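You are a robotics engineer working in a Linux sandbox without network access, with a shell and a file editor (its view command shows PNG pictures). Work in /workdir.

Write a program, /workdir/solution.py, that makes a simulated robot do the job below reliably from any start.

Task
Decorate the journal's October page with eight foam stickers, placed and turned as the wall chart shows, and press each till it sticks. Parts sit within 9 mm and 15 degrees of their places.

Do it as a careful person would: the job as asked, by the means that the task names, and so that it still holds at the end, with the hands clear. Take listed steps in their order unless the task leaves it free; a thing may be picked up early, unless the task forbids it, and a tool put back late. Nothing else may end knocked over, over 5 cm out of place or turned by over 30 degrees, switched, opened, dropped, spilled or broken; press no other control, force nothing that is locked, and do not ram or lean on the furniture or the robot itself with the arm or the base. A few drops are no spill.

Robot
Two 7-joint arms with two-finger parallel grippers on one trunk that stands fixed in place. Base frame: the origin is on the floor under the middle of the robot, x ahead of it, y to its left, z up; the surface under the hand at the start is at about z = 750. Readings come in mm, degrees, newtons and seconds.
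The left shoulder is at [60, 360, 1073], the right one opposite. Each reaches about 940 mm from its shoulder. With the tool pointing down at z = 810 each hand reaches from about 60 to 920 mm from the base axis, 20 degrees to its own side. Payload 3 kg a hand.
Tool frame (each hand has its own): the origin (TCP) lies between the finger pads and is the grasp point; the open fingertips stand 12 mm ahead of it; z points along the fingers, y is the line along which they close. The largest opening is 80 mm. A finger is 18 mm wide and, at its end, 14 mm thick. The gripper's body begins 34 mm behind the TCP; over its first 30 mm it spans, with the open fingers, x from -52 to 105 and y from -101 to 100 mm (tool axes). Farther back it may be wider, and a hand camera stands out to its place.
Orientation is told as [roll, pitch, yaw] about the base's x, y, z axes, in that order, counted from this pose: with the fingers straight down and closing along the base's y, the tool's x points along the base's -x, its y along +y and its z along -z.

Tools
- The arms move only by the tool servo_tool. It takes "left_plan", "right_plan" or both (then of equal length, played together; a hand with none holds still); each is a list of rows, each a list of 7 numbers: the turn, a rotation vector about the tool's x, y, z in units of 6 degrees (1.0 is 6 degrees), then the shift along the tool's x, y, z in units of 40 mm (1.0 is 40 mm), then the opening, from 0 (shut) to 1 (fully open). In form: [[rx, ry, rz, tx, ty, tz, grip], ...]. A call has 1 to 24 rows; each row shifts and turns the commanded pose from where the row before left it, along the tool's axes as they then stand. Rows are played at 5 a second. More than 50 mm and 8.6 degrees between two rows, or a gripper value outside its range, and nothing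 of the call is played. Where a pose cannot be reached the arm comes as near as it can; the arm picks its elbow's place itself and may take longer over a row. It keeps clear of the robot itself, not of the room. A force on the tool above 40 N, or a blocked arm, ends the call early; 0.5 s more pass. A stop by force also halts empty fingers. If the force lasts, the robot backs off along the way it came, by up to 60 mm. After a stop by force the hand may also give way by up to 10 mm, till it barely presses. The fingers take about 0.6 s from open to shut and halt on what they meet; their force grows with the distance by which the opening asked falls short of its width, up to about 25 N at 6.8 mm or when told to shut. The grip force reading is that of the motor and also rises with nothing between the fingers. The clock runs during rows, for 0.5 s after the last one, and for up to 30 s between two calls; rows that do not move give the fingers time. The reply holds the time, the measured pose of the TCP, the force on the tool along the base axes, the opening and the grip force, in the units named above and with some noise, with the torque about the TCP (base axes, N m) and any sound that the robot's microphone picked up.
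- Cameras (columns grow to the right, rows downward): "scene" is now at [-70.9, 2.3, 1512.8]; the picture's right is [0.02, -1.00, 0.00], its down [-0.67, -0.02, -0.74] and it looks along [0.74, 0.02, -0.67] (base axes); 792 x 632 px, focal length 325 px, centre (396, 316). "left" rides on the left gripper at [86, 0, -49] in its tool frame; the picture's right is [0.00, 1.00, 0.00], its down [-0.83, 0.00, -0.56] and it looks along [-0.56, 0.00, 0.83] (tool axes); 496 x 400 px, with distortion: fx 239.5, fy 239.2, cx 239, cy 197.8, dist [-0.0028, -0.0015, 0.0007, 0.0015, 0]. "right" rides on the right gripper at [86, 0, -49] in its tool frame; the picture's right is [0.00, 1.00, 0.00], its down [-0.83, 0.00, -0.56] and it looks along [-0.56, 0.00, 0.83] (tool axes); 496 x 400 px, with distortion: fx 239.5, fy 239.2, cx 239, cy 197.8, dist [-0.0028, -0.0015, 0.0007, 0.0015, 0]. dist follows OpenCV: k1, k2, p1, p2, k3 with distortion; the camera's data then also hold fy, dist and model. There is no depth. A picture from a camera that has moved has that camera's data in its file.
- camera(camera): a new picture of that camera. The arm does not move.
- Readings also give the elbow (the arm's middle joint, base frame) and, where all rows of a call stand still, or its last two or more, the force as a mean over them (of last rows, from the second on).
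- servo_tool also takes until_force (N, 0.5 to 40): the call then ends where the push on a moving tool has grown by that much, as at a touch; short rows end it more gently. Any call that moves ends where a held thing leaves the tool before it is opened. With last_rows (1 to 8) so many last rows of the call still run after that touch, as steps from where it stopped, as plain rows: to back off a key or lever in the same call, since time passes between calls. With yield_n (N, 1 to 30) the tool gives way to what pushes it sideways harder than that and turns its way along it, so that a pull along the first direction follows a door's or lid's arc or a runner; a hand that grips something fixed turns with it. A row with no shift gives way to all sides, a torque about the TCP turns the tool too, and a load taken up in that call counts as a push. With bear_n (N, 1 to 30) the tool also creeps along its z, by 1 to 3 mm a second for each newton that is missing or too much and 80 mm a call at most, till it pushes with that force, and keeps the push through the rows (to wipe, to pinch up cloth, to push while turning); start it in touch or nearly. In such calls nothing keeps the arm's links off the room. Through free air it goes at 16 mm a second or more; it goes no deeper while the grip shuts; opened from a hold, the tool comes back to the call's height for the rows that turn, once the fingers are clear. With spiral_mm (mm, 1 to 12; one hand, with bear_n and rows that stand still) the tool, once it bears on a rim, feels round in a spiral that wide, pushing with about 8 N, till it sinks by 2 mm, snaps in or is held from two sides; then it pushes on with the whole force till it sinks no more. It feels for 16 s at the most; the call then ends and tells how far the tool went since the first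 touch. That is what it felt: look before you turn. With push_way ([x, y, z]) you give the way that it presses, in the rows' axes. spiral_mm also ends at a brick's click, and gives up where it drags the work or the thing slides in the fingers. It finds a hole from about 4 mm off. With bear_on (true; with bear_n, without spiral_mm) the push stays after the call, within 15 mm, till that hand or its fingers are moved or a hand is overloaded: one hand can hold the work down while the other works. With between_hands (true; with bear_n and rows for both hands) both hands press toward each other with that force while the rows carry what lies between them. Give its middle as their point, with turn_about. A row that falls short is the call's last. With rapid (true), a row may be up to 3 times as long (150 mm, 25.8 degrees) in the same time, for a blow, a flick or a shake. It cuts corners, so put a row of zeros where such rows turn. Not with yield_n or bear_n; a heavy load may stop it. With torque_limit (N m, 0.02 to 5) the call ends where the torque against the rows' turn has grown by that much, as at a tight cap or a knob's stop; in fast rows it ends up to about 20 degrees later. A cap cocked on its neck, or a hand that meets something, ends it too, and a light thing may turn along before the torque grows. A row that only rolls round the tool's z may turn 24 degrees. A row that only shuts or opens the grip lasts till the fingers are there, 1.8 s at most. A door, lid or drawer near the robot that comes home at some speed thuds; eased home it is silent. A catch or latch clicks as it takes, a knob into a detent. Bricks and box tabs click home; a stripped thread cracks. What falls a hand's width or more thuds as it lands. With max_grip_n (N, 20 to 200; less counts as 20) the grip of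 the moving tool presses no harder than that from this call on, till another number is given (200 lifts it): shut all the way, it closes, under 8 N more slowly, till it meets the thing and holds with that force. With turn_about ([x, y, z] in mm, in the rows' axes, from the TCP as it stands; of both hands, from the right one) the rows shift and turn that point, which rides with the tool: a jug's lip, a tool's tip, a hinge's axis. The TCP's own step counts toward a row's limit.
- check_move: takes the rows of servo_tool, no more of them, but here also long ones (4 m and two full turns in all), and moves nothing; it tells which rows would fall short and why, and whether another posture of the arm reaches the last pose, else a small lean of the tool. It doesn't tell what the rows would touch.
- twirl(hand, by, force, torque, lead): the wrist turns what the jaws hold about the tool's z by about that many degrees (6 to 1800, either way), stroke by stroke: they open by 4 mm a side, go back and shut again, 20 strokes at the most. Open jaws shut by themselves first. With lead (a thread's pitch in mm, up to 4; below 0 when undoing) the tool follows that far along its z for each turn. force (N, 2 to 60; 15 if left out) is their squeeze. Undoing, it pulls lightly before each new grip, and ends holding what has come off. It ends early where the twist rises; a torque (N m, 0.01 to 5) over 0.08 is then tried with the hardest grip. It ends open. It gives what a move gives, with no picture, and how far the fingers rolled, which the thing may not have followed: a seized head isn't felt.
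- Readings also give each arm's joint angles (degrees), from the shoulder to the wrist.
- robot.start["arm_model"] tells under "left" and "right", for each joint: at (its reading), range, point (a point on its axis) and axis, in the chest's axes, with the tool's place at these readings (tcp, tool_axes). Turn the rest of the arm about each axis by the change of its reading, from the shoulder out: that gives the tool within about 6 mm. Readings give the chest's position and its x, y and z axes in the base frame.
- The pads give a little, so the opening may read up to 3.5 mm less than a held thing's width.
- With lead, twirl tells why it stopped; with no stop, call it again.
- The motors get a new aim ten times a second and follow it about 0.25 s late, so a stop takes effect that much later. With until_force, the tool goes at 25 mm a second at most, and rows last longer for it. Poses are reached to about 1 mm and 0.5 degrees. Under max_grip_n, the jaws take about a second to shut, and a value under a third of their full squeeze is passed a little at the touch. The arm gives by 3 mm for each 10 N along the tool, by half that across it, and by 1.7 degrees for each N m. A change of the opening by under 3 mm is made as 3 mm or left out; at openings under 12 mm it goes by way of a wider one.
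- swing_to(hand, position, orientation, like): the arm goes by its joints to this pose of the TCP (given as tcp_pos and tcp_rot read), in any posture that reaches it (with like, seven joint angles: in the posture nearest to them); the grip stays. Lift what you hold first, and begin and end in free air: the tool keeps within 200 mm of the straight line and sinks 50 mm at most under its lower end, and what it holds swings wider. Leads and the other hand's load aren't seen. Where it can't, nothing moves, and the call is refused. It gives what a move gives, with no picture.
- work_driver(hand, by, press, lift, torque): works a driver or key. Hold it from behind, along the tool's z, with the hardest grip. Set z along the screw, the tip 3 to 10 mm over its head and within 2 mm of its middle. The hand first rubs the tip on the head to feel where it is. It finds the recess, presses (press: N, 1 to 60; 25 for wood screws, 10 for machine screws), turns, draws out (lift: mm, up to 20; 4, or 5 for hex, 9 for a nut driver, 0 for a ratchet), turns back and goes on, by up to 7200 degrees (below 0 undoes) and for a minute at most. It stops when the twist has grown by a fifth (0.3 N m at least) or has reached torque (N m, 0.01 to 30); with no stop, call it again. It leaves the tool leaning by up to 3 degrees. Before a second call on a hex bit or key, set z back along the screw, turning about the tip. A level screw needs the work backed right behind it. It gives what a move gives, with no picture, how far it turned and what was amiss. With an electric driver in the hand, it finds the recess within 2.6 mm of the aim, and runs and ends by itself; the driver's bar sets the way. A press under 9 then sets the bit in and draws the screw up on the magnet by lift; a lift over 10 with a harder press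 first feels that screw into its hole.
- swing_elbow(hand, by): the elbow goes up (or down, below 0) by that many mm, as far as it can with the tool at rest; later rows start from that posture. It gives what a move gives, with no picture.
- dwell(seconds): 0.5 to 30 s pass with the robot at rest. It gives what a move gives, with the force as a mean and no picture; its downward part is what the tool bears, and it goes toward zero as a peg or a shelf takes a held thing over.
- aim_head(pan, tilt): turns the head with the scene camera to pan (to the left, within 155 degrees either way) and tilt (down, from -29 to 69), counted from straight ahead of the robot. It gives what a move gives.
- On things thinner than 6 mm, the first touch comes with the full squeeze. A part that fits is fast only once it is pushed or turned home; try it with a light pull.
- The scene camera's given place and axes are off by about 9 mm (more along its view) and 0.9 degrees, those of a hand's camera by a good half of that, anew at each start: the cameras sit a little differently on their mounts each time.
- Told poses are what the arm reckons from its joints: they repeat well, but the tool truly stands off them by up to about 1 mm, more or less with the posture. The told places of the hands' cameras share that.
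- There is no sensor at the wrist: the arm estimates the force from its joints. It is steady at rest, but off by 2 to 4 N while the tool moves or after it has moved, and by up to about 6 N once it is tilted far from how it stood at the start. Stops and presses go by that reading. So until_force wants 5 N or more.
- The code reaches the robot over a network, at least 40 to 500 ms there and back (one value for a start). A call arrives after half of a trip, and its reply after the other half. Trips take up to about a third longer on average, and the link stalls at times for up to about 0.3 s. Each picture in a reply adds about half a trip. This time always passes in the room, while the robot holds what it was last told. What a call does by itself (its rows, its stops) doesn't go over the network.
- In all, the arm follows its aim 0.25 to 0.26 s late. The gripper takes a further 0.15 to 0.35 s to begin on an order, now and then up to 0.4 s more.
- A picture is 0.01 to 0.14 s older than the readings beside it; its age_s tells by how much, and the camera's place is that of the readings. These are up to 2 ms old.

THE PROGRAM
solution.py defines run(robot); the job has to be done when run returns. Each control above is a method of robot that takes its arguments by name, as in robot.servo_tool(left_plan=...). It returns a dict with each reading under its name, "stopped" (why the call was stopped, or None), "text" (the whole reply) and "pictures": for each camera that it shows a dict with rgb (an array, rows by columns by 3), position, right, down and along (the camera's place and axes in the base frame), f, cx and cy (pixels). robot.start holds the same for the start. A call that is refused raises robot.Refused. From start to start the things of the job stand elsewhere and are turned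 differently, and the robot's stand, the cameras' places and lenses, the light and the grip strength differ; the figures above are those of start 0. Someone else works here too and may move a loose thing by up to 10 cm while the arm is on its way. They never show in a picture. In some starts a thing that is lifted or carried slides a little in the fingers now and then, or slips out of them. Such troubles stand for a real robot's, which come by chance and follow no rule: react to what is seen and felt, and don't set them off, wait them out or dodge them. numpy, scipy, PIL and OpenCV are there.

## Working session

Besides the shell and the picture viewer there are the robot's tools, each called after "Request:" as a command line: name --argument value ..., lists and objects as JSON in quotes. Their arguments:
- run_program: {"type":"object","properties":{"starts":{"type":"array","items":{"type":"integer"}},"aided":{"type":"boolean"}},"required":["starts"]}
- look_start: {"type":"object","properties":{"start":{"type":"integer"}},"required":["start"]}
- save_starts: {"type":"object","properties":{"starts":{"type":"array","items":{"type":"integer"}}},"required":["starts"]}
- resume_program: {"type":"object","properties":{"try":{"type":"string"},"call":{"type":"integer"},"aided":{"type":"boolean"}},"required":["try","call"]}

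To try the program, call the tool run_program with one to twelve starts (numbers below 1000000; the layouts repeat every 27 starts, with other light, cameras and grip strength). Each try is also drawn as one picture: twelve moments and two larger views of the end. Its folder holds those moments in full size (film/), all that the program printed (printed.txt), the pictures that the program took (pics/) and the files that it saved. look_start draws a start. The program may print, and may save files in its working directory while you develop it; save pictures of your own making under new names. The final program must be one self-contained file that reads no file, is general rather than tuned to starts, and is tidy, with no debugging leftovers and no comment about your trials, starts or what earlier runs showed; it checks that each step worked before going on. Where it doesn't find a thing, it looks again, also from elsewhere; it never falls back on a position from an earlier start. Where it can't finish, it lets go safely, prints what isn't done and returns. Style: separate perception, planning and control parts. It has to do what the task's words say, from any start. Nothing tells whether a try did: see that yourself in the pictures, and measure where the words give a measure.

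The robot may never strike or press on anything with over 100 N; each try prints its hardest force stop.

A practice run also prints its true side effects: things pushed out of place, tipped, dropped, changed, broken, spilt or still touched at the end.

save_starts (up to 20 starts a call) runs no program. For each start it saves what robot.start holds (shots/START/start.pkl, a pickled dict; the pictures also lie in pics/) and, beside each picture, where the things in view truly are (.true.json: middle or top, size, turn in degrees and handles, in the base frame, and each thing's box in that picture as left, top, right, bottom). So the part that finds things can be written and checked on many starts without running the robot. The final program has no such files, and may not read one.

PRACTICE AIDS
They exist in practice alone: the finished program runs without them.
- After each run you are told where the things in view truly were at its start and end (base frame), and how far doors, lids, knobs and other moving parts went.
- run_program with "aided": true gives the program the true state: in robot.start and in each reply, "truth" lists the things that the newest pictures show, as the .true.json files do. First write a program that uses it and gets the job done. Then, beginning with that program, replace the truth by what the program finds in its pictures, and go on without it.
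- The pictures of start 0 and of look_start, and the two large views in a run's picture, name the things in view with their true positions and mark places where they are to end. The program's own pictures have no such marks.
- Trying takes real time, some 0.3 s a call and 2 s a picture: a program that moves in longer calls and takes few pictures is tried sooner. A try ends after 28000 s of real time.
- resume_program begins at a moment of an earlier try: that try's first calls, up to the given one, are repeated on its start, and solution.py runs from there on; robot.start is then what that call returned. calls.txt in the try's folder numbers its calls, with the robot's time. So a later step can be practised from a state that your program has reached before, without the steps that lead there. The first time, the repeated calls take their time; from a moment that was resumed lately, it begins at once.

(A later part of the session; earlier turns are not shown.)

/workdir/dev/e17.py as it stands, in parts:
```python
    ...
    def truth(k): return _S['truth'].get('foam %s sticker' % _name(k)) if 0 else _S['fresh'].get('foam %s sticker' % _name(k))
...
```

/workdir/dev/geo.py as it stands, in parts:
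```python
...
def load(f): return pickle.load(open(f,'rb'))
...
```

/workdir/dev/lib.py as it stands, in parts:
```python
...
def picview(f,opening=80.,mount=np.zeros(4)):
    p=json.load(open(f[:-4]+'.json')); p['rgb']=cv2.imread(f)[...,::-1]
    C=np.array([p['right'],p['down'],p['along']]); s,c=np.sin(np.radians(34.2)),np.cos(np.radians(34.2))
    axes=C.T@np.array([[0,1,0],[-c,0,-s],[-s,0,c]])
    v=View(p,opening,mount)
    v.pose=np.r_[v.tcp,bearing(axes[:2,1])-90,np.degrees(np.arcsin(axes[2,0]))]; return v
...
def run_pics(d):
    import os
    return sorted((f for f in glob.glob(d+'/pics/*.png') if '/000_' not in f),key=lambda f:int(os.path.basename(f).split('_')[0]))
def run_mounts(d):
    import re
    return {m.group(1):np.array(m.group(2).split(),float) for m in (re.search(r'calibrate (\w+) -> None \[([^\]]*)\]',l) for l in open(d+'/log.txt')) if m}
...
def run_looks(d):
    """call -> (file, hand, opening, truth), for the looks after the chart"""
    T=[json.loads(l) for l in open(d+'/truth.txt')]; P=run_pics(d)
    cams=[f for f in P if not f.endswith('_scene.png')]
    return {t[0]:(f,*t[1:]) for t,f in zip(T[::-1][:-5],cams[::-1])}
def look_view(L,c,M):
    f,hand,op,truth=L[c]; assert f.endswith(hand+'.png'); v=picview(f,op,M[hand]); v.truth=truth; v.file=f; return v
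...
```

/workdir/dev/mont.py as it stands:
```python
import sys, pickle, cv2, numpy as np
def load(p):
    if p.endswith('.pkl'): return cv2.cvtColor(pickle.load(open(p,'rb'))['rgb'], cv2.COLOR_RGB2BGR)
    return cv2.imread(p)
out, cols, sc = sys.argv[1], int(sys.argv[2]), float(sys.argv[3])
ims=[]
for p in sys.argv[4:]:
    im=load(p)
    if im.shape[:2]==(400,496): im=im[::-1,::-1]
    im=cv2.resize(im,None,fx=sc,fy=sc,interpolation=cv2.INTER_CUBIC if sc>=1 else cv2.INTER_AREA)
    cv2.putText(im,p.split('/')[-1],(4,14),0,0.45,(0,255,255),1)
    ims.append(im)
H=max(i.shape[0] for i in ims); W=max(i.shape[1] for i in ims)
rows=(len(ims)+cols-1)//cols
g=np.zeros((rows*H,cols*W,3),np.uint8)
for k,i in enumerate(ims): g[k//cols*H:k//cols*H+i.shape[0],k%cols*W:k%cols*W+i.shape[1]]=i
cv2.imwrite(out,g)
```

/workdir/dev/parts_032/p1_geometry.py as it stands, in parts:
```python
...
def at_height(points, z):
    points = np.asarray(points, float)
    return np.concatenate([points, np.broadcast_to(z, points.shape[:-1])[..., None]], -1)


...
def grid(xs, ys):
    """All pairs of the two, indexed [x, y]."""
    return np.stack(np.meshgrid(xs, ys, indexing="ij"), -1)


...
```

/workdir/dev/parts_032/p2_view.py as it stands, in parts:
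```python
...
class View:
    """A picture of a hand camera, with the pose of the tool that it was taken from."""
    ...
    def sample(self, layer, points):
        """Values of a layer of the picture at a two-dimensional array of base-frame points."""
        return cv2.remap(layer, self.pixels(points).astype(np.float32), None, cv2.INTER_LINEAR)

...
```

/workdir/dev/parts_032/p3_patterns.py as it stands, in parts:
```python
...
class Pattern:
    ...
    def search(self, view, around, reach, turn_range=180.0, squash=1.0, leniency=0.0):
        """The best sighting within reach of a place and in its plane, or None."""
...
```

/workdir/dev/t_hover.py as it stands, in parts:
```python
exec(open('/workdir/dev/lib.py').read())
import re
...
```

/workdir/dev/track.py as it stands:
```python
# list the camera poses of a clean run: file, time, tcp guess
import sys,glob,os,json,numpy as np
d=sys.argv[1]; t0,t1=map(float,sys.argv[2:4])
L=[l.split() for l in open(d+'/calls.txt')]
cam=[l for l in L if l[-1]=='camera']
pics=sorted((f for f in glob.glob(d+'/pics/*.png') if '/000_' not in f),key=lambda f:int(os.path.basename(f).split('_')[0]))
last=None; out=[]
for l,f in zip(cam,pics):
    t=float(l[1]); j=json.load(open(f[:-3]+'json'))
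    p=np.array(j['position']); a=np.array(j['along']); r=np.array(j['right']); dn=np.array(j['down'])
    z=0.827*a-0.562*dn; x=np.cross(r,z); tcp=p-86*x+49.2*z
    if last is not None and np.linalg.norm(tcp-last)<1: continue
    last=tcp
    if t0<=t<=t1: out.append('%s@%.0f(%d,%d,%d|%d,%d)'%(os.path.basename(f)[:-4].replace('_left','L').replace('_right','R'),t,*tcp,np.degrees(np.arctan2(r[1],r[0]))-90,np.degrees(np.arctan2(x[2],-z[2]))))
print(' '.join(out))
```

View /workdir/view/a1.png

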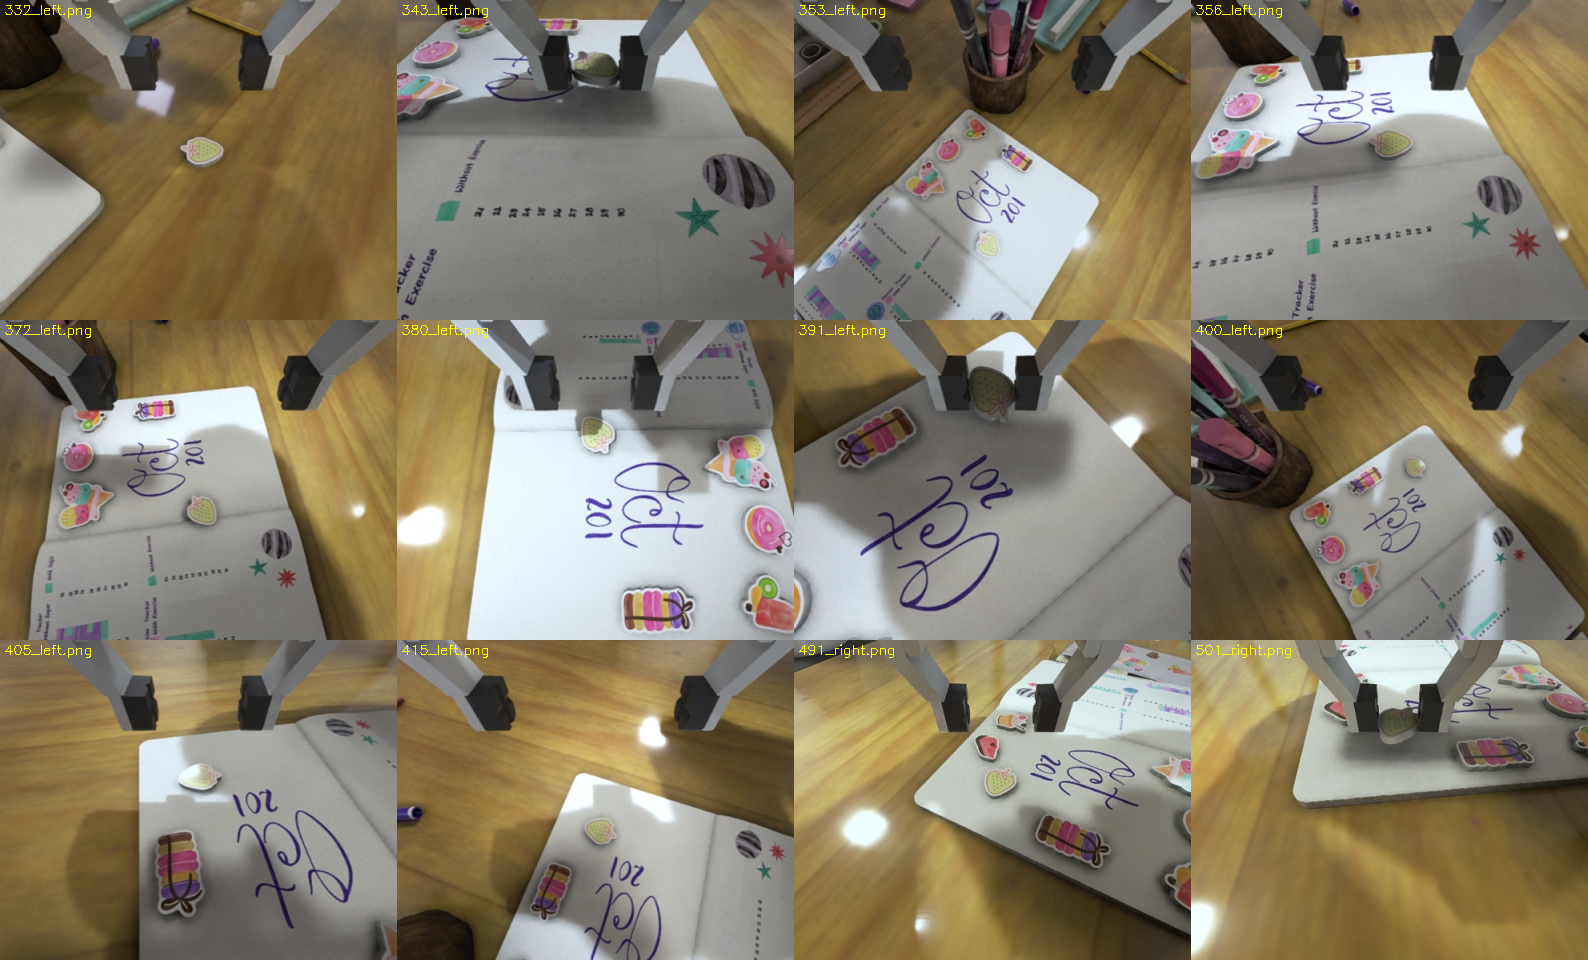

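```bash
cd /workdir; python3 dev/track.py runs/032_start3011 200 1500 | tr ' ' '\n' | awk -F'[(,|]' '$4<850' | tr '\n' ' ' | cut -c1-3500; echo; echo; python3 dev/track.py runs/032_start3000 200 1365 | tr ' ' '\n' | awk -F'[(,|]' '$4<850' | tr '\n' ' ' | cut -c1-3000
```

```text
123L@205(609,294,811|-84,0) 125L@209(675,370,784|-84,0) 143L@247(721,66,824|72,0) 151L@268(616,366,812|72,0) 154L@271(540,308,784|71,0) 169L@303(539,306,818|-68,0) 176L@318(619,295,811|-65,0) 179L@322(684,323,783|-65,0) 194L@355(781,65,825|-98,0) 220L@400(642,10,823|-50,-24) 242L@443(642,11,818|3,0) 266L@490(645,9,818|-128,7) 276L@515(570,306,808|-144,4) 278L@518(542,309,785|-144,7) 292L@549(544,311,817|35,0) 300L@564(628,360,811|50,0) 302L@568(543,310,784|35,0) 320L@610(836,71,826|-178,19) 330L@635(567,292,819|-135,19) 332L@639(524,348,786|-90,19) 346L@672(523,356,818|86,-8) 354L@689(632,323,816|-15,-7) 356L@693(608,281,784|0,-8) 372L@731(722,6,824|-94,0) 380L@752(608,293,812|-80,0) 383L@757(573,378,784|-95,0) 398L@789(724,-42,825|-90,0) 407L@810(616,295,811|-72,0) 409L@814(528,378,783|-71,0) 432L@862(542,310,818|-132,0) 439L@876(571,309,807|-146,5) 441L@880(541,309,784|-132,0) 455L@909(539,311,831|-65,-25) 479L@952(541,312,818|-28,0) 486L@966(638,316,811|-24,0) 488L@970(540,313,784|-24,0) 502L@1001(542,310,818|-155,0) 524L@1045(476,263,818|-166,0) 534L@1070(640,316,811|-23,0) 536L@1074(540,312,784|-23,0) 562L@1133(542,310,818|59,8) 569L@1148(627,367,808|59,5) 571L@1152(542,309,784|60,8) 584L@1178(543,309,817|48,7) 591L@1193(633,360,808|48,5) 593L@1197(543,310,784|47,7) 606L@1226(545,311,818|36,0) 614L@1241(628,358,812|50,0) 616L@1245(544,310,784|36,0) 629L@1277(541,307,818|-108,0) 636L@1292(612,293,811|-78,0) 638L@1297(542,309,784|-107,0) 661R@1349(784,-48,833|-266,-7) 675R@1383(527,276,785|71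,-7) 687L@1412(680,371,817|-24,0) 699L@1439(686,324,817|-58,0) 711L@1461(610,280,817|-67,0) 721L@1481(574,381,817|-64,0) 731L@1500(526,376,818|-65,0) 


129R@201(753,-115,826|73,7) 138R@221(618,170,808|72,4) 140R@223(539,110,784|71,7) 156L@254(536,109,819|-68,-7) 181L@293(636,120,817|-64,0) 188L@305(611,95,811|-80,0) 190L@308(685,124,784|-65,0) 209R@350(813,-120,833|74,-8) 218R@370(624,158,814|54,-5) 220R@373(537,106,785|54,-7) 233R@398(536,113,832|-29,-25) 241R@410(611,126,822|-29,-25) 257L@443(676,108,831|-116,-24) 296R@522(616,130,823|0,-25) 313R@557(751,-165,825|85,0) 336R@597(540,131,818|-123,8) 343R@613(607,171,808|84,5) 346R@615(573,184,784|84,7) 360R@643(750,-223,825|89,0) 368R@660(590,165,811|-251,0) 370R@662(526,177,784|-251,0) 386R@690(809,-166,825|-233,0) 410R@730(805,-166,824|49,0) 435R@771(814,-229,825|-269,0) 443R@791(617,162,812|66,0) 445R@794(527,79,783|66,0) 459R@820(522,82,817|-263,0) 466R@833(609,167,810|78,0) 468R@836(526,79,784|78,0) 522R@942(623,166,808|60,4) 524R@945(523,131,784|60,8) 539L@973(677,174,817|-23,0) 550L@995(696,140,817|-63,0) 563L@1014(609,96,818|-70,-7) 573L@1029(570,179,818|-71,0) 583L@1045(523,174,817|-73,0) 594L@1061(521,131,818|-71,0) 604L@1076(526,82,818|-71,0) 641L@1126(524,130,817|67,7) 663L@1151(679,172,818|61,0) 678L@1181(701,138,818|-80,0) 690L@1200(612,92,818|-76,-8) 700L@1216(573,176,818|-77,0) 712L@1232(526,172,817|-79,0) 723L@1249(526,128,817|-77,0) 734L@1266(529,78,818|-78,0) 
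```

```bash
cd /workdir; python3 dev/track.py runs/033_start3011 1424 1700 | cut -c1-1800; echo; python3 dev/track.py runs/032_start3011 360 500
```

```text
731L@1425(473,16,893|-179,24) 733L@1427(474,16,905|-179,24) 736L@1431(476,3,853|-165,25) 739L@1435(487,-35,853|-164,24) 754L@1474(539,-12,907|-75,14) 756L@1476(537,-10,913|-75,14) 759L@1480(540,-12,861|-75,14) 762L@1483(579,-3,861|-75,14) 766L@1493(532,24,818|-8,0) 776L@1514(562,18,900|-8,15) 778L@1517(561,19,912|-8,15) 781L@1520(568,17,862|-8,14) 785L@1525(573,57,862|-8,14) 789L@1534(531,22,818|-37,0) 798L@1556(556,4,901|-37,14) 800L@1558(555,5,913|-37,15) 803L@1562(561,0,861|-37,15) 806L@1566(586,32,861|-37,15) 810L@1574(531,23,818|-55,0) 820L@1596(549,-2,900|-55,15) 822L@1599(549,-1,913|-55,15) 825L@1603(553,-8,861|-55,15) 828L@1606(586,14,860|-55,15) 832L@1616(529,20,818|-134,0) 841L@1638(510,0,900|-133,15) 843L@1640(511,2,913|-133,15) 846L@1644(506,-3,861|-133,14) 849L@1648(535,-31,861|-133,15) 854L@1655(769,-12,911|-148,15) 857L@1660(828,16,901|-178,24) 861L@1667(476,22,892|-178,24) 864L@1675(533,23,818|-121,0) 872L@1697(607,292,811|-83,0)

207L@380(632,-22,901|-107,14) 209L@383(633,-15,942|-107,15) 212L@388(632,-27,861|-107,15) 215L@391(669,-39,861|-107,15) 220L@400(642,10,823|-50,-24) 230L@423(663,-15,900|-50,14) 232L@426(659,-10,943|-50,15) 235L@431(668,-20,861|-50,15) 238L@434(636,-45,861|-50,15) 242L@443(642,11,818|3,0) 253L@468(674,11,900|3,14) 256L@471(668,9,943|3,15) 259L@476(681,10,861|3,15) 262L@479(684,-29,861|3,15) 266L@490(645,9,818|-128,7)
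```

```bash
cd /workdir/runs && a=033_start3011/pics; b=032_start3011/pics; python3 /workdir/dev/mont.py /workdir/view/a1.png 4 0.8 $a/736_left.png $a/759_left.png $a/781_left.png $a/803_left.png $a/825_left.png $a/846_left.png $a/861_left.png $b/207_left.png $b/212_left.png $b/235_left.png $b/259_left.png $b/266_left.png
```

```text
(no output)
```

View /workdir/view/a1.png

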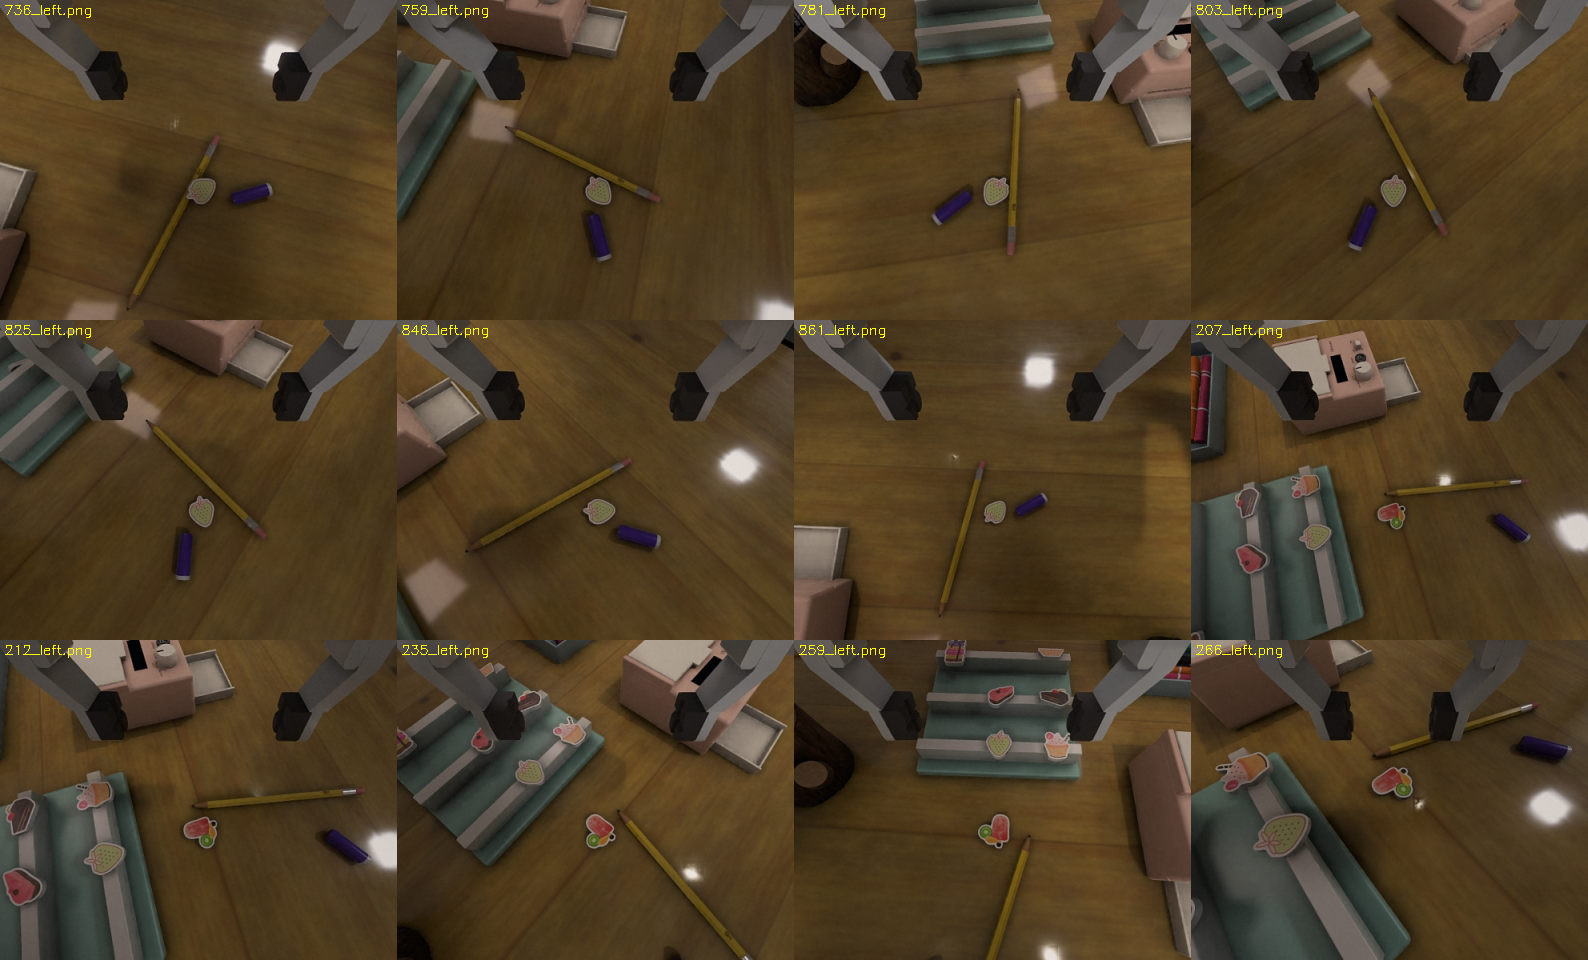

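```bash
cd /workdir/runs && python3 - <<'E'
import cv2,glob,numpy as np
rows=[]
for d in ('033_start3011','032_start3011'):
    fs=sorted(glob.glob(d+'/film/*.png')); row=[]
    for f in [fs[i] for i in (0,4,6,8,10,11)]:
        im=cv2.imread(f); h,w=im.shape[:2]
        c=im[int(.5*h):int(.75*h),int(.38*w):int(.62*w)]
        c=cv2.resize(np.clip(c*1.6,0,255).astype(np.uint8),(300,250),interpolation=cv2.INTER_CUBIC)
        cv2.putText(c,f.split('/')[-1],(4,14),0,0.45,(0,255,255),1); row.append(c)
    rows.append(np.hstack(row))
cv2.imwrite('/workdir/view/a2.png',np.vstack(rows))
E
a=033_start3011/pics; b=032_start3011/pics; ls $a | grep -E '^(87|88|89)[0-9]_.*png' | tr '\n' ' '; python3 /workdir/dev/mont.py /workdir/view/a1.png 4 0.7 $a/864_left.png $a/872_left.png $b/276_left.png $b/292_left.png
```

```text
872_left.png 874_left.png 883_left.png 886_left.png 897_left.png 899_left.png 
```

View /workdir/view/a2.png

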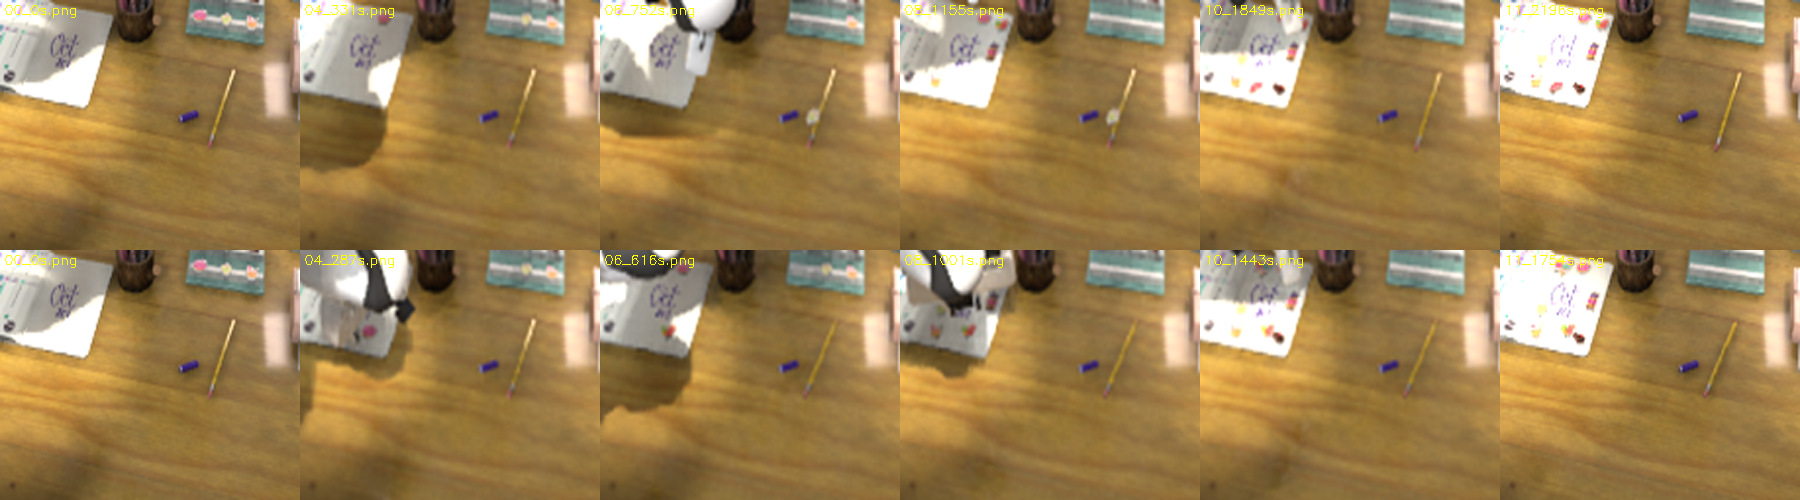

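```bash
cd /workdir && sed -n 1,100p parts/p2_view.py; cat dev/lib.py | head -70
```

```text
# ---------------------------------------------------------------------------------------------
# Perception: pictures
# ---------------------------------------------------------------------------------------------

def edge_sides(layer, fine, coarse, noise):
    detail = cv2.GaussianBlur(layer, (0, 0), fine) - cv2.GaussianBlur(layer, (0, 0), coarse)
    return detail / np.hypot(detail, noise)


class View:
    """A picture of a hand camera, with the pose of the tool that it was taken from."""

    def __init__(self, picture, opening, mount):
        """mount: how the camera sits off its told place; a shift in tool axes, and a roll."""
        self.picture, self.opening = picture, opening
        self.rgb = np.asarray(picture["rgb"], np.float32)
        self.lens = np.array([[picture["f"], 0, picture["cx"]],
                              [0, picture.get("fy", picture["f"]), picture["cy"]], [0, 0, 1]])
        self.distortion = np.array(picture.get("dist", np.zeros(5)), float)
        told = unit(np.array([picture["right"], picture["down"], picture["along"]], float))
        cos, sin = heading(CAMERA_SLANT)
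        self.axes = told.T @ [[0, 1, 0], [-cos, 0, -sin], [-sin, 0, cos]]
        self.tcp = picture["position"] - self.axes @ CAMERA_AT
        self.eye = self.from_tool(CAMERA_AT + mount[:3])
        self.camera_axes = Rotation.from_euler("z", mount[3], degrees=True).as_matrix() @ told

    def with_mount(self, mount):
        return View(self.picture, self.opening, mount)

    def from_tool(self, points):
        return self.tcp + points @ self.axes.T

    def pixels(self, points):
        """Column and row of base-frame points; far outside for what lies beside or behind."""
        local = (points - self.eye) @ self.camera_axes.T
        depth = np.maximum(local[..., 2], 0.3 * np.linalg.norm(local, axis=-1))
        x, y = local[..., 0] / depth, local[..., 1] / depth
        k1, k2, p1, p2, k3 = self.distortion
        r2 = np.minimum(x * x + y * y, 2.0)
        gain = 1 + r2 * (k1 + r2 * (k2 + r2 * k3))
        x, y = (x * gain + 2 * p1 * x * y + p2 * (r2 + 2 * x * x),
                y * gain + 2 * p2 * x * y + p1 * (r2 + 2 * y * y))
        pixels = np.stack([x, y], -1) * np.diag(self.lens)[:2] + self.lens[:2, 2]
        return np.where(local[..., 2:] > 0, pixels, -1e4)

    def rays(self, pixels):
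        """Base-frame directions of pixels, of length 1 along the camera's view."""
        flat = cv2.undistortPoints(np.asarray(pixels, float).reshape(-1, 1, 2), self.lens,
                                   self.distortion)
        return at_height(flat[:, 0], 1.0) @ self.camera_axes

    def on_level(self, pixels, z):
        rays = self.rays(pixels)
        return (self.eye + rays * (z - self.eye[2]) / np.minimum(rays[:, 2:], -1e-3))[:, :2]

    def sample(self, layer, points):
        """Values of a layer of the picture at a two-dimensional array of base-frame points."""
        return cv2.remap(layer, self.pixels(points).astype(np.float32), None, cv2.INTER_LINEAR)

    @cached_property
    def free(self):
        """1 where the hand's own fingers don't hide the scene."""
        free = np.ones(self.rgb.shape[:2], np.float32)
        inner = self.opening / 2
        pad = box_corners((-9.5, inner - 0.5, -11), (9.5, inner + 15, TIP_REACH + 0.5))
        shank = np.r_[box_corners((-9.5, inner + 3, -8), (9.5, inner + 17, -8)),
                      box_corners((-11, inner - 1, -40), (11, inner + 27, -40))]
        for side, part in product((-1, 1), (pad, shank)):
            corners = self.pixels(self.from_tool(part * [1, side, 1]))
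            cv2.fillConvexPoly(free, cv2.convexHull(np.round(corners).astype(np.int32)), 0.0)
        return free

    @cached_property
    def logs(self):
        """Logarithms of red, green and blue: shade and colour cast only add to them."""
        return np.log(cv2.GaussianBlur(self.rgb, (0, 0), 0.6) + 10.0)

    @cached_property
    def colour(self):
        """Red against green, yellow against blue, and brightness."""
        mix = np.float32([[1.0, -1.0, 0.0], [0.5, 0.5, -1.0], [0.2, 0.2, 0.2]])
        return self.logs @ mix.T

    @cached_property
    def tint(self):
        """Colour without brightness, which the edges of shadows hardly change."""
        return self.colour[..., :2].copy()

    @cached_property
    def relief(self):
        """Near 1 on the paler side of any edge, however faint, and near -1 on the other."""
        return edge_sides(self.logs.min(2), 0.7, 1.6, 0.01)

    @cached_property
    def ink(self):
        """How much darker than their surroundings thin strokes are."""
        ink = cv2.morphologyEx(self.logs[..., :2].mean(2), cv2.MORPH_BLACKHAT, disc(11))
        return cv2.GaussianBlur(ink, (0, 0), 0.7)
import glob, pickle, sys
exec(''.join(open(f).read() for f in sorted(glob.glob('/workdir/parts/p*.py'))))
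STARTS=(0,2,3,6,8,9,10,14,19,21,24,28)
NAMES=['ice cream','donut','ice lolly','macaron','strawberry','cupcake','cheesecake','chocolate cake']
def oldview(f,hand,mount=np.zeros(4)):
    p=pickle.load(open(f,'rb')); L=p['last']
    R=Rotation.from_euler('xyz',L[hand+'_tcp_rot'],degrees=True).as_matrix()@np.diag([-1.,1,-1])
    v=View(p,L[hand+'_grip_width'],mount); v.truth={t['name']:t for t in p['truth'] or []}
    return v
def chart_of(s):
    for t in (s,s+4,0):
        if t not in STARTS: continue
        v=oldview(f'/workdir/runs/010_start{t}/chartC.pkl','left'); c=find_chart_frame(v)
        if c is not None: return v,c,read_chart(v,c)
np.set_printoptions(linewidth=200,suppress=True,precision=2)
def newview(f,mount=np.zeros(4)):
    p,tcp,axes,op,truth,pose=pickle.load(open(f,'rb'))
    v=View(p,op,mount); v.truth={t['name']:t for t in truth or []}; v.pose=pose; return v
import json
def picview(f,opening=80.,mount=np.zeros(4)):
    p=json.load(open(f[:-4]+'.json')); p['rgb']=cv2.imread(f)[...,::-1]
    C=np.array([p['right'],p['down'],p['along']]); s,c=np.sin(np.radians(34.2)),np.cos(np.radians(34.2))
    axes=C.T@np.array([[0,1,0],[-c,0,-s],[-s,0,c]])
    v=View(p,opening,mount)
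    v.pose=np.r_[v.tcp,bearing(axes[:2,1])-90,np.degrees(np.arcsin(axes[2,0]))]; return v
def run_chart(d):
    """mounts and chart of a run folder"""
    M={}; chart=None
    for h in HANDS:
        for f in [f for f in sorted(glob.glob(f'{d}/pics/*_{h}.png')) if '/000_' not in f][:8]:
            v=picview(f)
            if v.pose[4]>-40: break
            if h not in M:
                mk={s:pad_marks(v,s) for s in (-1,1)}; m=measure_mount(v,mk) if all(mk.values()) else None
                if m is not None: M[h]=m
            if h=='left' and v.tcp[0]>800 and chart is None:
                c=find_chart_frame(v); chart=read_chart(v,c) if c is not None else None
        M.setdefault(h,np.zeros(4))
    return M,chart
def run_pics(d):
    import os
    return sorted((f for f in glob.glob(d+'/pics/*.png') if '/000_' not in f),key=lambda f:int(os.path.basename(f).split('_')[0]))
def run_mounts(d):
    import re
    return {m.group(1):np.array(m.group(2).split(),float) for m in (re.search(r'calibrate (\w+) -> None \[([^\]]*)\]',l) for l in open(d+'/log.txt')) if m}
def run_points(d):
    M=run_mounts(d); P=[]
    for h in HANDS:
        V=[v for v in (picview(f,80,M[h]) for f in run_pics(d)[:30] if f.endswith(h+'.png')) if abs(v.pose[4]-10)<1.5 and v.pose[2]>1000 and abs(v.pose[3])<2][:5]
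        P.append(stereo_points(V))
    return np.concatenate(P)
def run_looks(d):
    """call -> (file, hand, opening, truth), for the looks after the chart"""
    T=[json.loads(l) for l in open(d+'/truth.txt')]; P=run_pics(d)
    cams=[f for f in P if not f.endswith('_scene.png')]
    return {t[0]:(f,*t[1:]) for t,f in zip(T[::-1][:-5],cams[::-1])}
def look_view(L,c,M):
    f,hand,op,truth=L[c]; assert f.endswith(hand+'.png'); v=picview(f,op,M[hand]); v.truth=truth; v.file=f; return v
def run_stickers(d):
    """chart from the four averaged frames"""
    M=run_mounts(d); fs=[f for f in run_pics(d)[:16] if f.endswith('left.png')]; V=[picview(f,80,M['left']) for f in fs]
    for i in range(len(V)-3):
        if np.linalg.norm(V[i].tcp-V[i+3].tcp)<1:
            v=View({**V[i].picture,'rgb':np.mean([w.rgb for w in V[i:i+4]],0)},80,M['left']); c=find_chart_frame(v)
            if c is not None and (r:=read_chart(v,c)): return r
```

```bash
cd /workdir && cat parts/p1_geometry.py | sed -n 1,126p | grep -v '^$' | head -110; cat dev/e19.py
```

```text
# ---------------------------------------------------------------------------------------------
# Geometry
# ---------------------------------------------------------------------------------------------
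def wrapped(angle):
    return (angle + 180.0) % 360.0 - 180.0
def heading(angle):
    """Level unit vectors at these angles from the x axis."""
    return np.stack([np.cos(np.radians(angle)), np.sin(np.radians(angle))], -1)
def bearing(vector):
    return np.degrees(np.arctan2(vector[..., 1], vector[..., 0]))
def turned(points, angle):
    """Plane points turned about the origin; points and angles broadcast."""
    points = np.asarray(points, float)
    cos, sin = np.cos(np.radians(angle)), np.sin(np.radians(angle))
    x, y = points[..., 0], points[..., 1]
    return np.stack([cos * x - sin * y, sin * x + cos * y], -1)
def at_height(points, z):
    points = np.asarray(points, float)
    return np.concatenate([points, np.broadcast_to(z, points.shape[:-1])[..., None]], -1)
def unit(vectors):
    return vectors / np.maximum(np.linalg.norm(vectors, axis=-1, keepdims=True), 1e-9)
def grid(xs, ys):
    """All pairs of the two, indexed [x, y]."""
    return np.stack(np.meshgrid(xs, ys, indexing="ij"), -1)
def disc(diameter):
    return cv2.getStructuringElement(cv2.MORPH_ELLIPSE, (int(diameter) | 1,) * 2)
class Place(NamedTuple):
    """Where a flat thing lies: the middle of its face, its turn, and how it then leans.
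    The thing's own x axis points to its top as the chart shows it, its y axis to its left.
    Its lean is a level rotation vector.
    """
    x: float
    y: float
    z: float
    turn: float
    lean_x: float = 0.0
    lean_y: float = 0.0
    @property
    def xy(self):
        return np.array([self.x, self.y])
    @property
    def lean(self):
        return np.hypot(self.lean_x, self.lean_y)
    @property
    def tipping(self):
        return Rotation.from_rotvec([self.lean_x, self.lean_y, 0.0], degrees=True).as_matrix()
    def on_face(self, offsets):
        """Points in space, from level offsets from the middle that lean with the thing."""
        return np.array(self[:3]) + offsets @ self.tipping[:, :2].T
    def face_height(self, points):
        normal = self.tipping[:, 2]
        return self.z - (points - self.xy) @ normal[:2] / normal[2]
    def outward(self, points):
        """Plane points in the thing's own axes -> in the axes that the place is given in."""
        return self.xy + turned(points, self.turn)
    def inward(self, points):
        return turned(np.asarray(points) - self.xy, -self.turn)
    def carrying(self, other):
        """The place of a thing that is given relative to this one."""
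        return Place(*self.outward(other.xy), self.z + other.z, self.turn + other.turn)
    def relative_to(self, frame):
        return Place(*frame.inward(self.xy), self.z - frame.z, wrapped(self.turn - frame.turn))
    def offset_from(self, other):
        """Level distance and difference in turn."""
        return np.linalg.norm(self.xy - other.xy), abs(wrapped(self.turn - other.turn))
# A hand's pose is an array [x, y, z, yaw, tilt]: the TCP, the turn about the vertical, and the
# lean about the closing axis, which so stays level. A positive tilt raises the hand's camera.
def tool_axes(poses):
    """Matrices whose columns are the tool's x, y and z axes."""
    yaw, tilt = np.radians(poses[..., 3]), np.radians(poses[..., 4])
    cos_y, sin_y, cos_t, sin_t = np.cos(yaw), np.sin(yaw), np.cos(tilt), np.sin(tilt)
    return np.stack([np.stack([-cos_y * cos_t, -sin_y * cos_t, sin_t], -1),
                     np.stack([-sin_y, cos_y, 0 * yaw], -1),
                     np.stack([-cos_y * sin_t, -sin_y * sin_t, -cos_t], -1)], -1)
def hand_place(pose):
    """The level frame that rides with a hand: its y axis is the closing axis."""
    return Place(*pose[:4])
def raised(pose, by):
    return pose + [0.0, 0.0, by, 0.0, 0.0]
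def tip_depth(tilt):
    """How far the fingers' lowest edge lies under the TCP."""
    tilt = np.radians(np.abs(tilt))
    return TIP_REACH * np.cos(tilt) + FINGER_HALF_WIDTH * np.sin(tilt)
def box_corners(low, high):
    return np.array(list(product(*zip(low, high))), float)

def run(robot):
    global places_to_look
    job = Job(robot); job.prepare(); desk = job.desk; out = open('fin.txt', 'w')
    rng = np.random.default_rng(int(abs(robot.start['left_tcp_pos'][0]) * 10))
    places_to_look = lambda middle, old=places_to_look: old(middle)[:3]
    lay, state = Job.lay, {}
    def drop(self, arm, sticker, grip, end):
        Job.lay = lay
        kind = state['kind'] = rng.choice(['rack', 'rack', 'edge', 'near'])
        for _ in range(60):
            if kind == 'rack': xy = desk.rack.place.outward(desk.rack.middle + rng.uniform([-95, -75], [55, 75]))
            elif kind == 'edge': xy = desk.page.outward([[rng.uniform(-105, 20), -70 + rng.uniform(-12, 8)], [-105 + rng.uniform(-12, 8), rng.uniform(-70, 60)]][rng.integers(2)])
            else: xy = rng.uniform([520, desk.rack.place.y - 50], [660, desk.page.y])
            pose = np.r_[xy, CARRY_Z + rng.uniform(0, 10), arm.pose[3:]]
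            if np.linalg.norm(xy - arm.pose[:2]) > 12 and pose_costs(arm.hand, pose[None], desk.obstacles, travel_clearances)[0] < 3: break
        else: pose = raised(arm.pose, 15)
        self.carry(arm, pose); arm.set_opening(arm.asked_opening + 25); arm.look()
        state['t'] = _S['fresh'].get('foam %s sticker' % _name(sticker))
        raise Failure('dropped on purpose')
    for i in rng.permutation(8)[:6]:
        k = job.stickers[i]; state.clear()
        Job.lay = drop
        t0 = _S['t']
        for cost in (CLEAR_COST, np.inf):
            if k not in job.placed: job.bring_to_goal(k, cost)
        Job.lay = lay; t = state.get('t')
        print(_name(k)[:6], 't%.0f' % t0, state.get('kind'), t and (np.int32((desk.rack.place if state['kind'] == 'rack' else desk.page).inward(t['centre'][:2])).tolist(), round(t['centre'][2]), t['tilt']), 'OK' if k in job.placed else 'FAIL ' + job.troubles.get(k, ''), 'moves', job.moves[k], file=out, flush=True)
    job.withdraw()
```

```bash
cd /workdir && cat > dev/t_low.py <<'E'
exec(open('/workdir/dev/lib.py').read())
import re,os
cases=[]
for d in sorted(glob.glob('/workdir/runs/03[013]_*')+glob.glob('/workdir/runs/02[789]_*')):
    if not os.path.exists(d+'/truth.txt'): continue
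    hits=[]
    for l in open(d+'/log.txt'):
        m=re.search(r'c(\d+) +confirm (\w+) \(.*?\) -> \(([-\d.]+) ([-\d.]+) ([-\d.]+) ([-\d.]+)',l)
        if m and float(m.group(5))<760: hits.append((int(m.group(1)),m.group(2),np.array(m.groups()[2:],float)))
    if not hits: continue
    L=run_looks(d); M=run_mounts(d); keys=sorted(L); last=None
    for c,side,p in hits:
        if last is not None and np.linalg.norm(p[:2]-last)<25: continue
        last=p[:2]
        if c not in L: continue
        i=keys.index(c); V=[]
        for k in keys[i-1:i+1]:
            f=L[k][0]; P=run_pics(d); g=P[P.index(f)-1]
            v=look_view(L,k,M); w=picview(g)
            if np.linalg.norm(v.tcp-w.tcp)<1: v=View({**v.picture,'rgb':(v.rgb+w.rgb)/2},v.opening,M[L[k][1]])
            V.append((v.picture,v.opening,M[L[k][1]]))
        cases.append((d.split('/')[-1],c,p,V))
print(len(cases)); pickle.dump(cases,open('/workdir/dev/low.pkl','wb'))
for i,c in enumerate(cases): print(i,c[0][1:3],c[0][-4:],np.int32(c[2][:2]),end=' | ')
E
python3 dev/t_low.py
```

```text
Traceback (most recent call last):
  File "/workdir/dev/t_low.py", line 19, in <module>
    v=look_view(L,k,M); w=picview(g)
  File "<string>", line 58, in look_view
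AssertionError
```

```bash
cd /workdir && sed -i 's/        if c not in L: continue/        if c not in L or any(not L[k][0].endswith(L[k][1]+".png") for k in keys[max(keys.index(c)-1,0):keys.index(c)+1]): continue/' dev/t_low.py && python3 dev/t_low.py
```

```text
108
0 27 art0 [344 -39] | 1 27 art0 [391 225] | 2 27 art0 [445  37] | 3 27 art0 [410  20] | 4 27 art0 [369 -23] | 5 27 art0 [434  89] | 6 27 art0 [411 171] | 7 27 rt10 [387 268] | 8 27 rt10 [449 133] | 9 27 rt10 [480 200] | 10 27 rt10 [408 144] | 11 27 rt10 [294 158] | 12 27 rt10 [355 187] | 13 27 rt10 [341  92] | 14 27 rt10 [296 105] | 15 27 rt10 [445 302] | 16 27 rt10 [422 105] | 17 27 rt10 [409  66] | 18 27 rt10 [417 210] | 19 27 rt10 [326 129] | 20 27 rt10 [437 214] | 21 27 rt10 [484 204] | 22 27 rt14 [467  91] | 23 27 rt14 [427 119] | 24 27 rt14 [375 149] | 25 27 rt14 [429 124] | 26 27 rt21 [365 138] | 27 27 rt21 [445  70] | 28 27 rt21 [423  24] | 29 27 rt21 [418  81] | 30 27 rt21 [272 -34] | 31 27 rt21 [346  95] | 32 27 rt21 [335  -2] | 33 27 rt21 [427 272] | 34 27 rt21 [360  50] | 35 27 rt21 [309  82] | 36 27 rt24 [ 477 -110] | 37 27 rt24 [474 -38] | 38 27 rt24 [512 -27] | 39 27 rt24 [536 -80] | 40 27 rt24 [454  29] | 41 27 rt24 [441 -13] | 42 27 art3 [380 -33] | 43 27 art3 [ 378 -127] | 44 27 art3 [ 289 -196] | 45 27 art3 [405  88] | 46 27 art3 [436  77] | 47 27 art3 [ 371 -141] | 48 27 art3 [ 365 -103] | 49 27 art3 [456  25] | 50 27 art3 [365 -64] | 51 27 art3 [485 193] | 52 28 1020 [497  44] | 53 28 1020 [446  61] | 54 28 1025 [864 -71] | 55 28 1094 [533 282] | 56 29 1107 [830  22] | 57 29 1110 [470 -93] | 58 29 1112 [750 -47] | 59 29 1116 [ 676 -129] | 60 29 1116 [439  10] | 61 29 1116 [724  32] | 62 29 1117 [638  18] | 63 29 1119 [646 -94] | 64 29 1119 [453 135] | 65 29 1119 [496  87] | 66 29 1119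 [552  71] | 67 29 1119 [716 -39] | 68 29 1121 [653  45] | 69 29 1121 [657 144] | 70 29 1121 [388 128] | 71 29 1121 [421 107] | 72 29 1123 [641 -16] | 73 29 1123 [782 -97] | 74 29 1128 [517  75] | 75 31 2026 [ 671 -122] | 76 31 2026 [524 141] | 77 31 2026 [491 268] | 78 31 2027 [450 -62] | 79 31 2027 [483 106] | 80 31 2028 [691 -91] | 81 31 2028 [418 -28] | 82 31 2028 [380 -55] | 83 31 2028 [401 -22] | 84 31 2028 [493 145] | 85 31 2029 [ 659 -207] | 86 31 2029 [ 627 -106] | 87 31 2029 [517 102] | 88 31 2029 [602 -42] | 89 31 2029 [449 -54] | 90 31 2030 [ 350 -113] | 91 31 2030 [ 405 -130] | 92 31 2030 [ 391 -106] | 93 31 2030 [ 638 -186] | 94 31 2030 [ 442 -146] | 95 31 2030 [ 457 -121] | 96 31 2030 [454 -71] | 97 31 2030 [ 456 -127] | 98 31 2030 [413 -42] | 99 31 2030 [413  26] | 100 31 2031 [533  55] | 101 31 2031 [504 -31] | 102 31 2032 [ 644 -140] | 103 31 2033 [581 -35] | 104 31 2033 [607 -61] | 105 31 2033 [397 128] | 106 31 2033 [427 175] | 107 33 3011 [529  17] | 
```

```bash
cd /workdir && cat > dev/t_low2.py <<'E'
exec(open('/workdir/dev/lib.py').read())
cases=pickle.load(open('/workdir/dev/low.pkl','rb'))
def strange(views, middle, z):
    span=np.arange(-75.,76.); plane=middle+grid(span,span); pts=at_height(plane,z)
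    out=[]
    for v in views:
        seen=v.sample(v.free,pts)>0.99
        c=v.sample(v.colour,pts)
        out.append((c,seen))
    return out
sel=[int(a) for a in sys.argv[1:]]
rows=[]
for i in sel:
    name,c,p,V=cases[i]; V=[View(*v) for v in V]
    span=np.arange(-75.,76.); pts=at_height(p[:2]+grid(span,span),754.)
    row=[np.clip(V[0].sample(V[0].rgb,pts)*140/np.median(V[0].sample(V[0].rgb,pts)[...,0]),0,255)[...,::-1]]
    devs=[]
    for col,seen in strange(V,p[:2],754.):
        usual=np.dstack([ndimage.median_filter(col[::3,::3,k],11) for k in range(3)])
        usual=cv2.resize(usual,col.shape[1::-1])
        devs.append((col-usual)*seen[...,None])
    for k,g in ((0,600),(1,400),(2,600)): row.append(np.repeat(np.clip(128+g*devs[0][...,k:k+1],0,255),3,2))
    row=np.hstack(row).astype(np.uint8).copy(); cv2.putText(row,str(i),(2,12),0,.45,(255,0,0),1); rows.append(row)
n=(len(rows)+2)//3
rows+= [rows[0]*0]*(3*n-len(rows))
cv2.imwrite('/workdir/view/a1.png',np.hstack([np.vstack(rows[k*n:(k+1)*n]) for k in range(3)]))
E
python3 dev/t_low2.py 36 37 38 39 57 62 63 66 72 74 78 86 88 93 95 97 100 101 103 104 107
```

```text
/workdir/dev/t_low2.py:16: RuntimeWarning: divide by zero encountered in divide
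  row=[np.clip(V[0].sample(V[0].rgb,pts)*140/np.median(V[0].sample(V[0].rgb,pts)[...,0]),0,255)[...,::-1]]
/workdir/dev/t_low2.py:16: RuntimeWarning: invalid value encountered in divide
  row=[np.clip(V[0].sample(V[0].rgb,pts)*140/np.median(V[0].sample(V[0].rgb,pts)[...,0]),0,255)[...,::-1]]
/workdir/dev/t_low2.py:23: RuntimeWarning: invalid value encountered in cast
  row=np.hstack(row).astype(np.uint8).copy(); cv2.putText(row,str(i),(2,12),0,.45,(255,0,0),1); rows.append(row)
```

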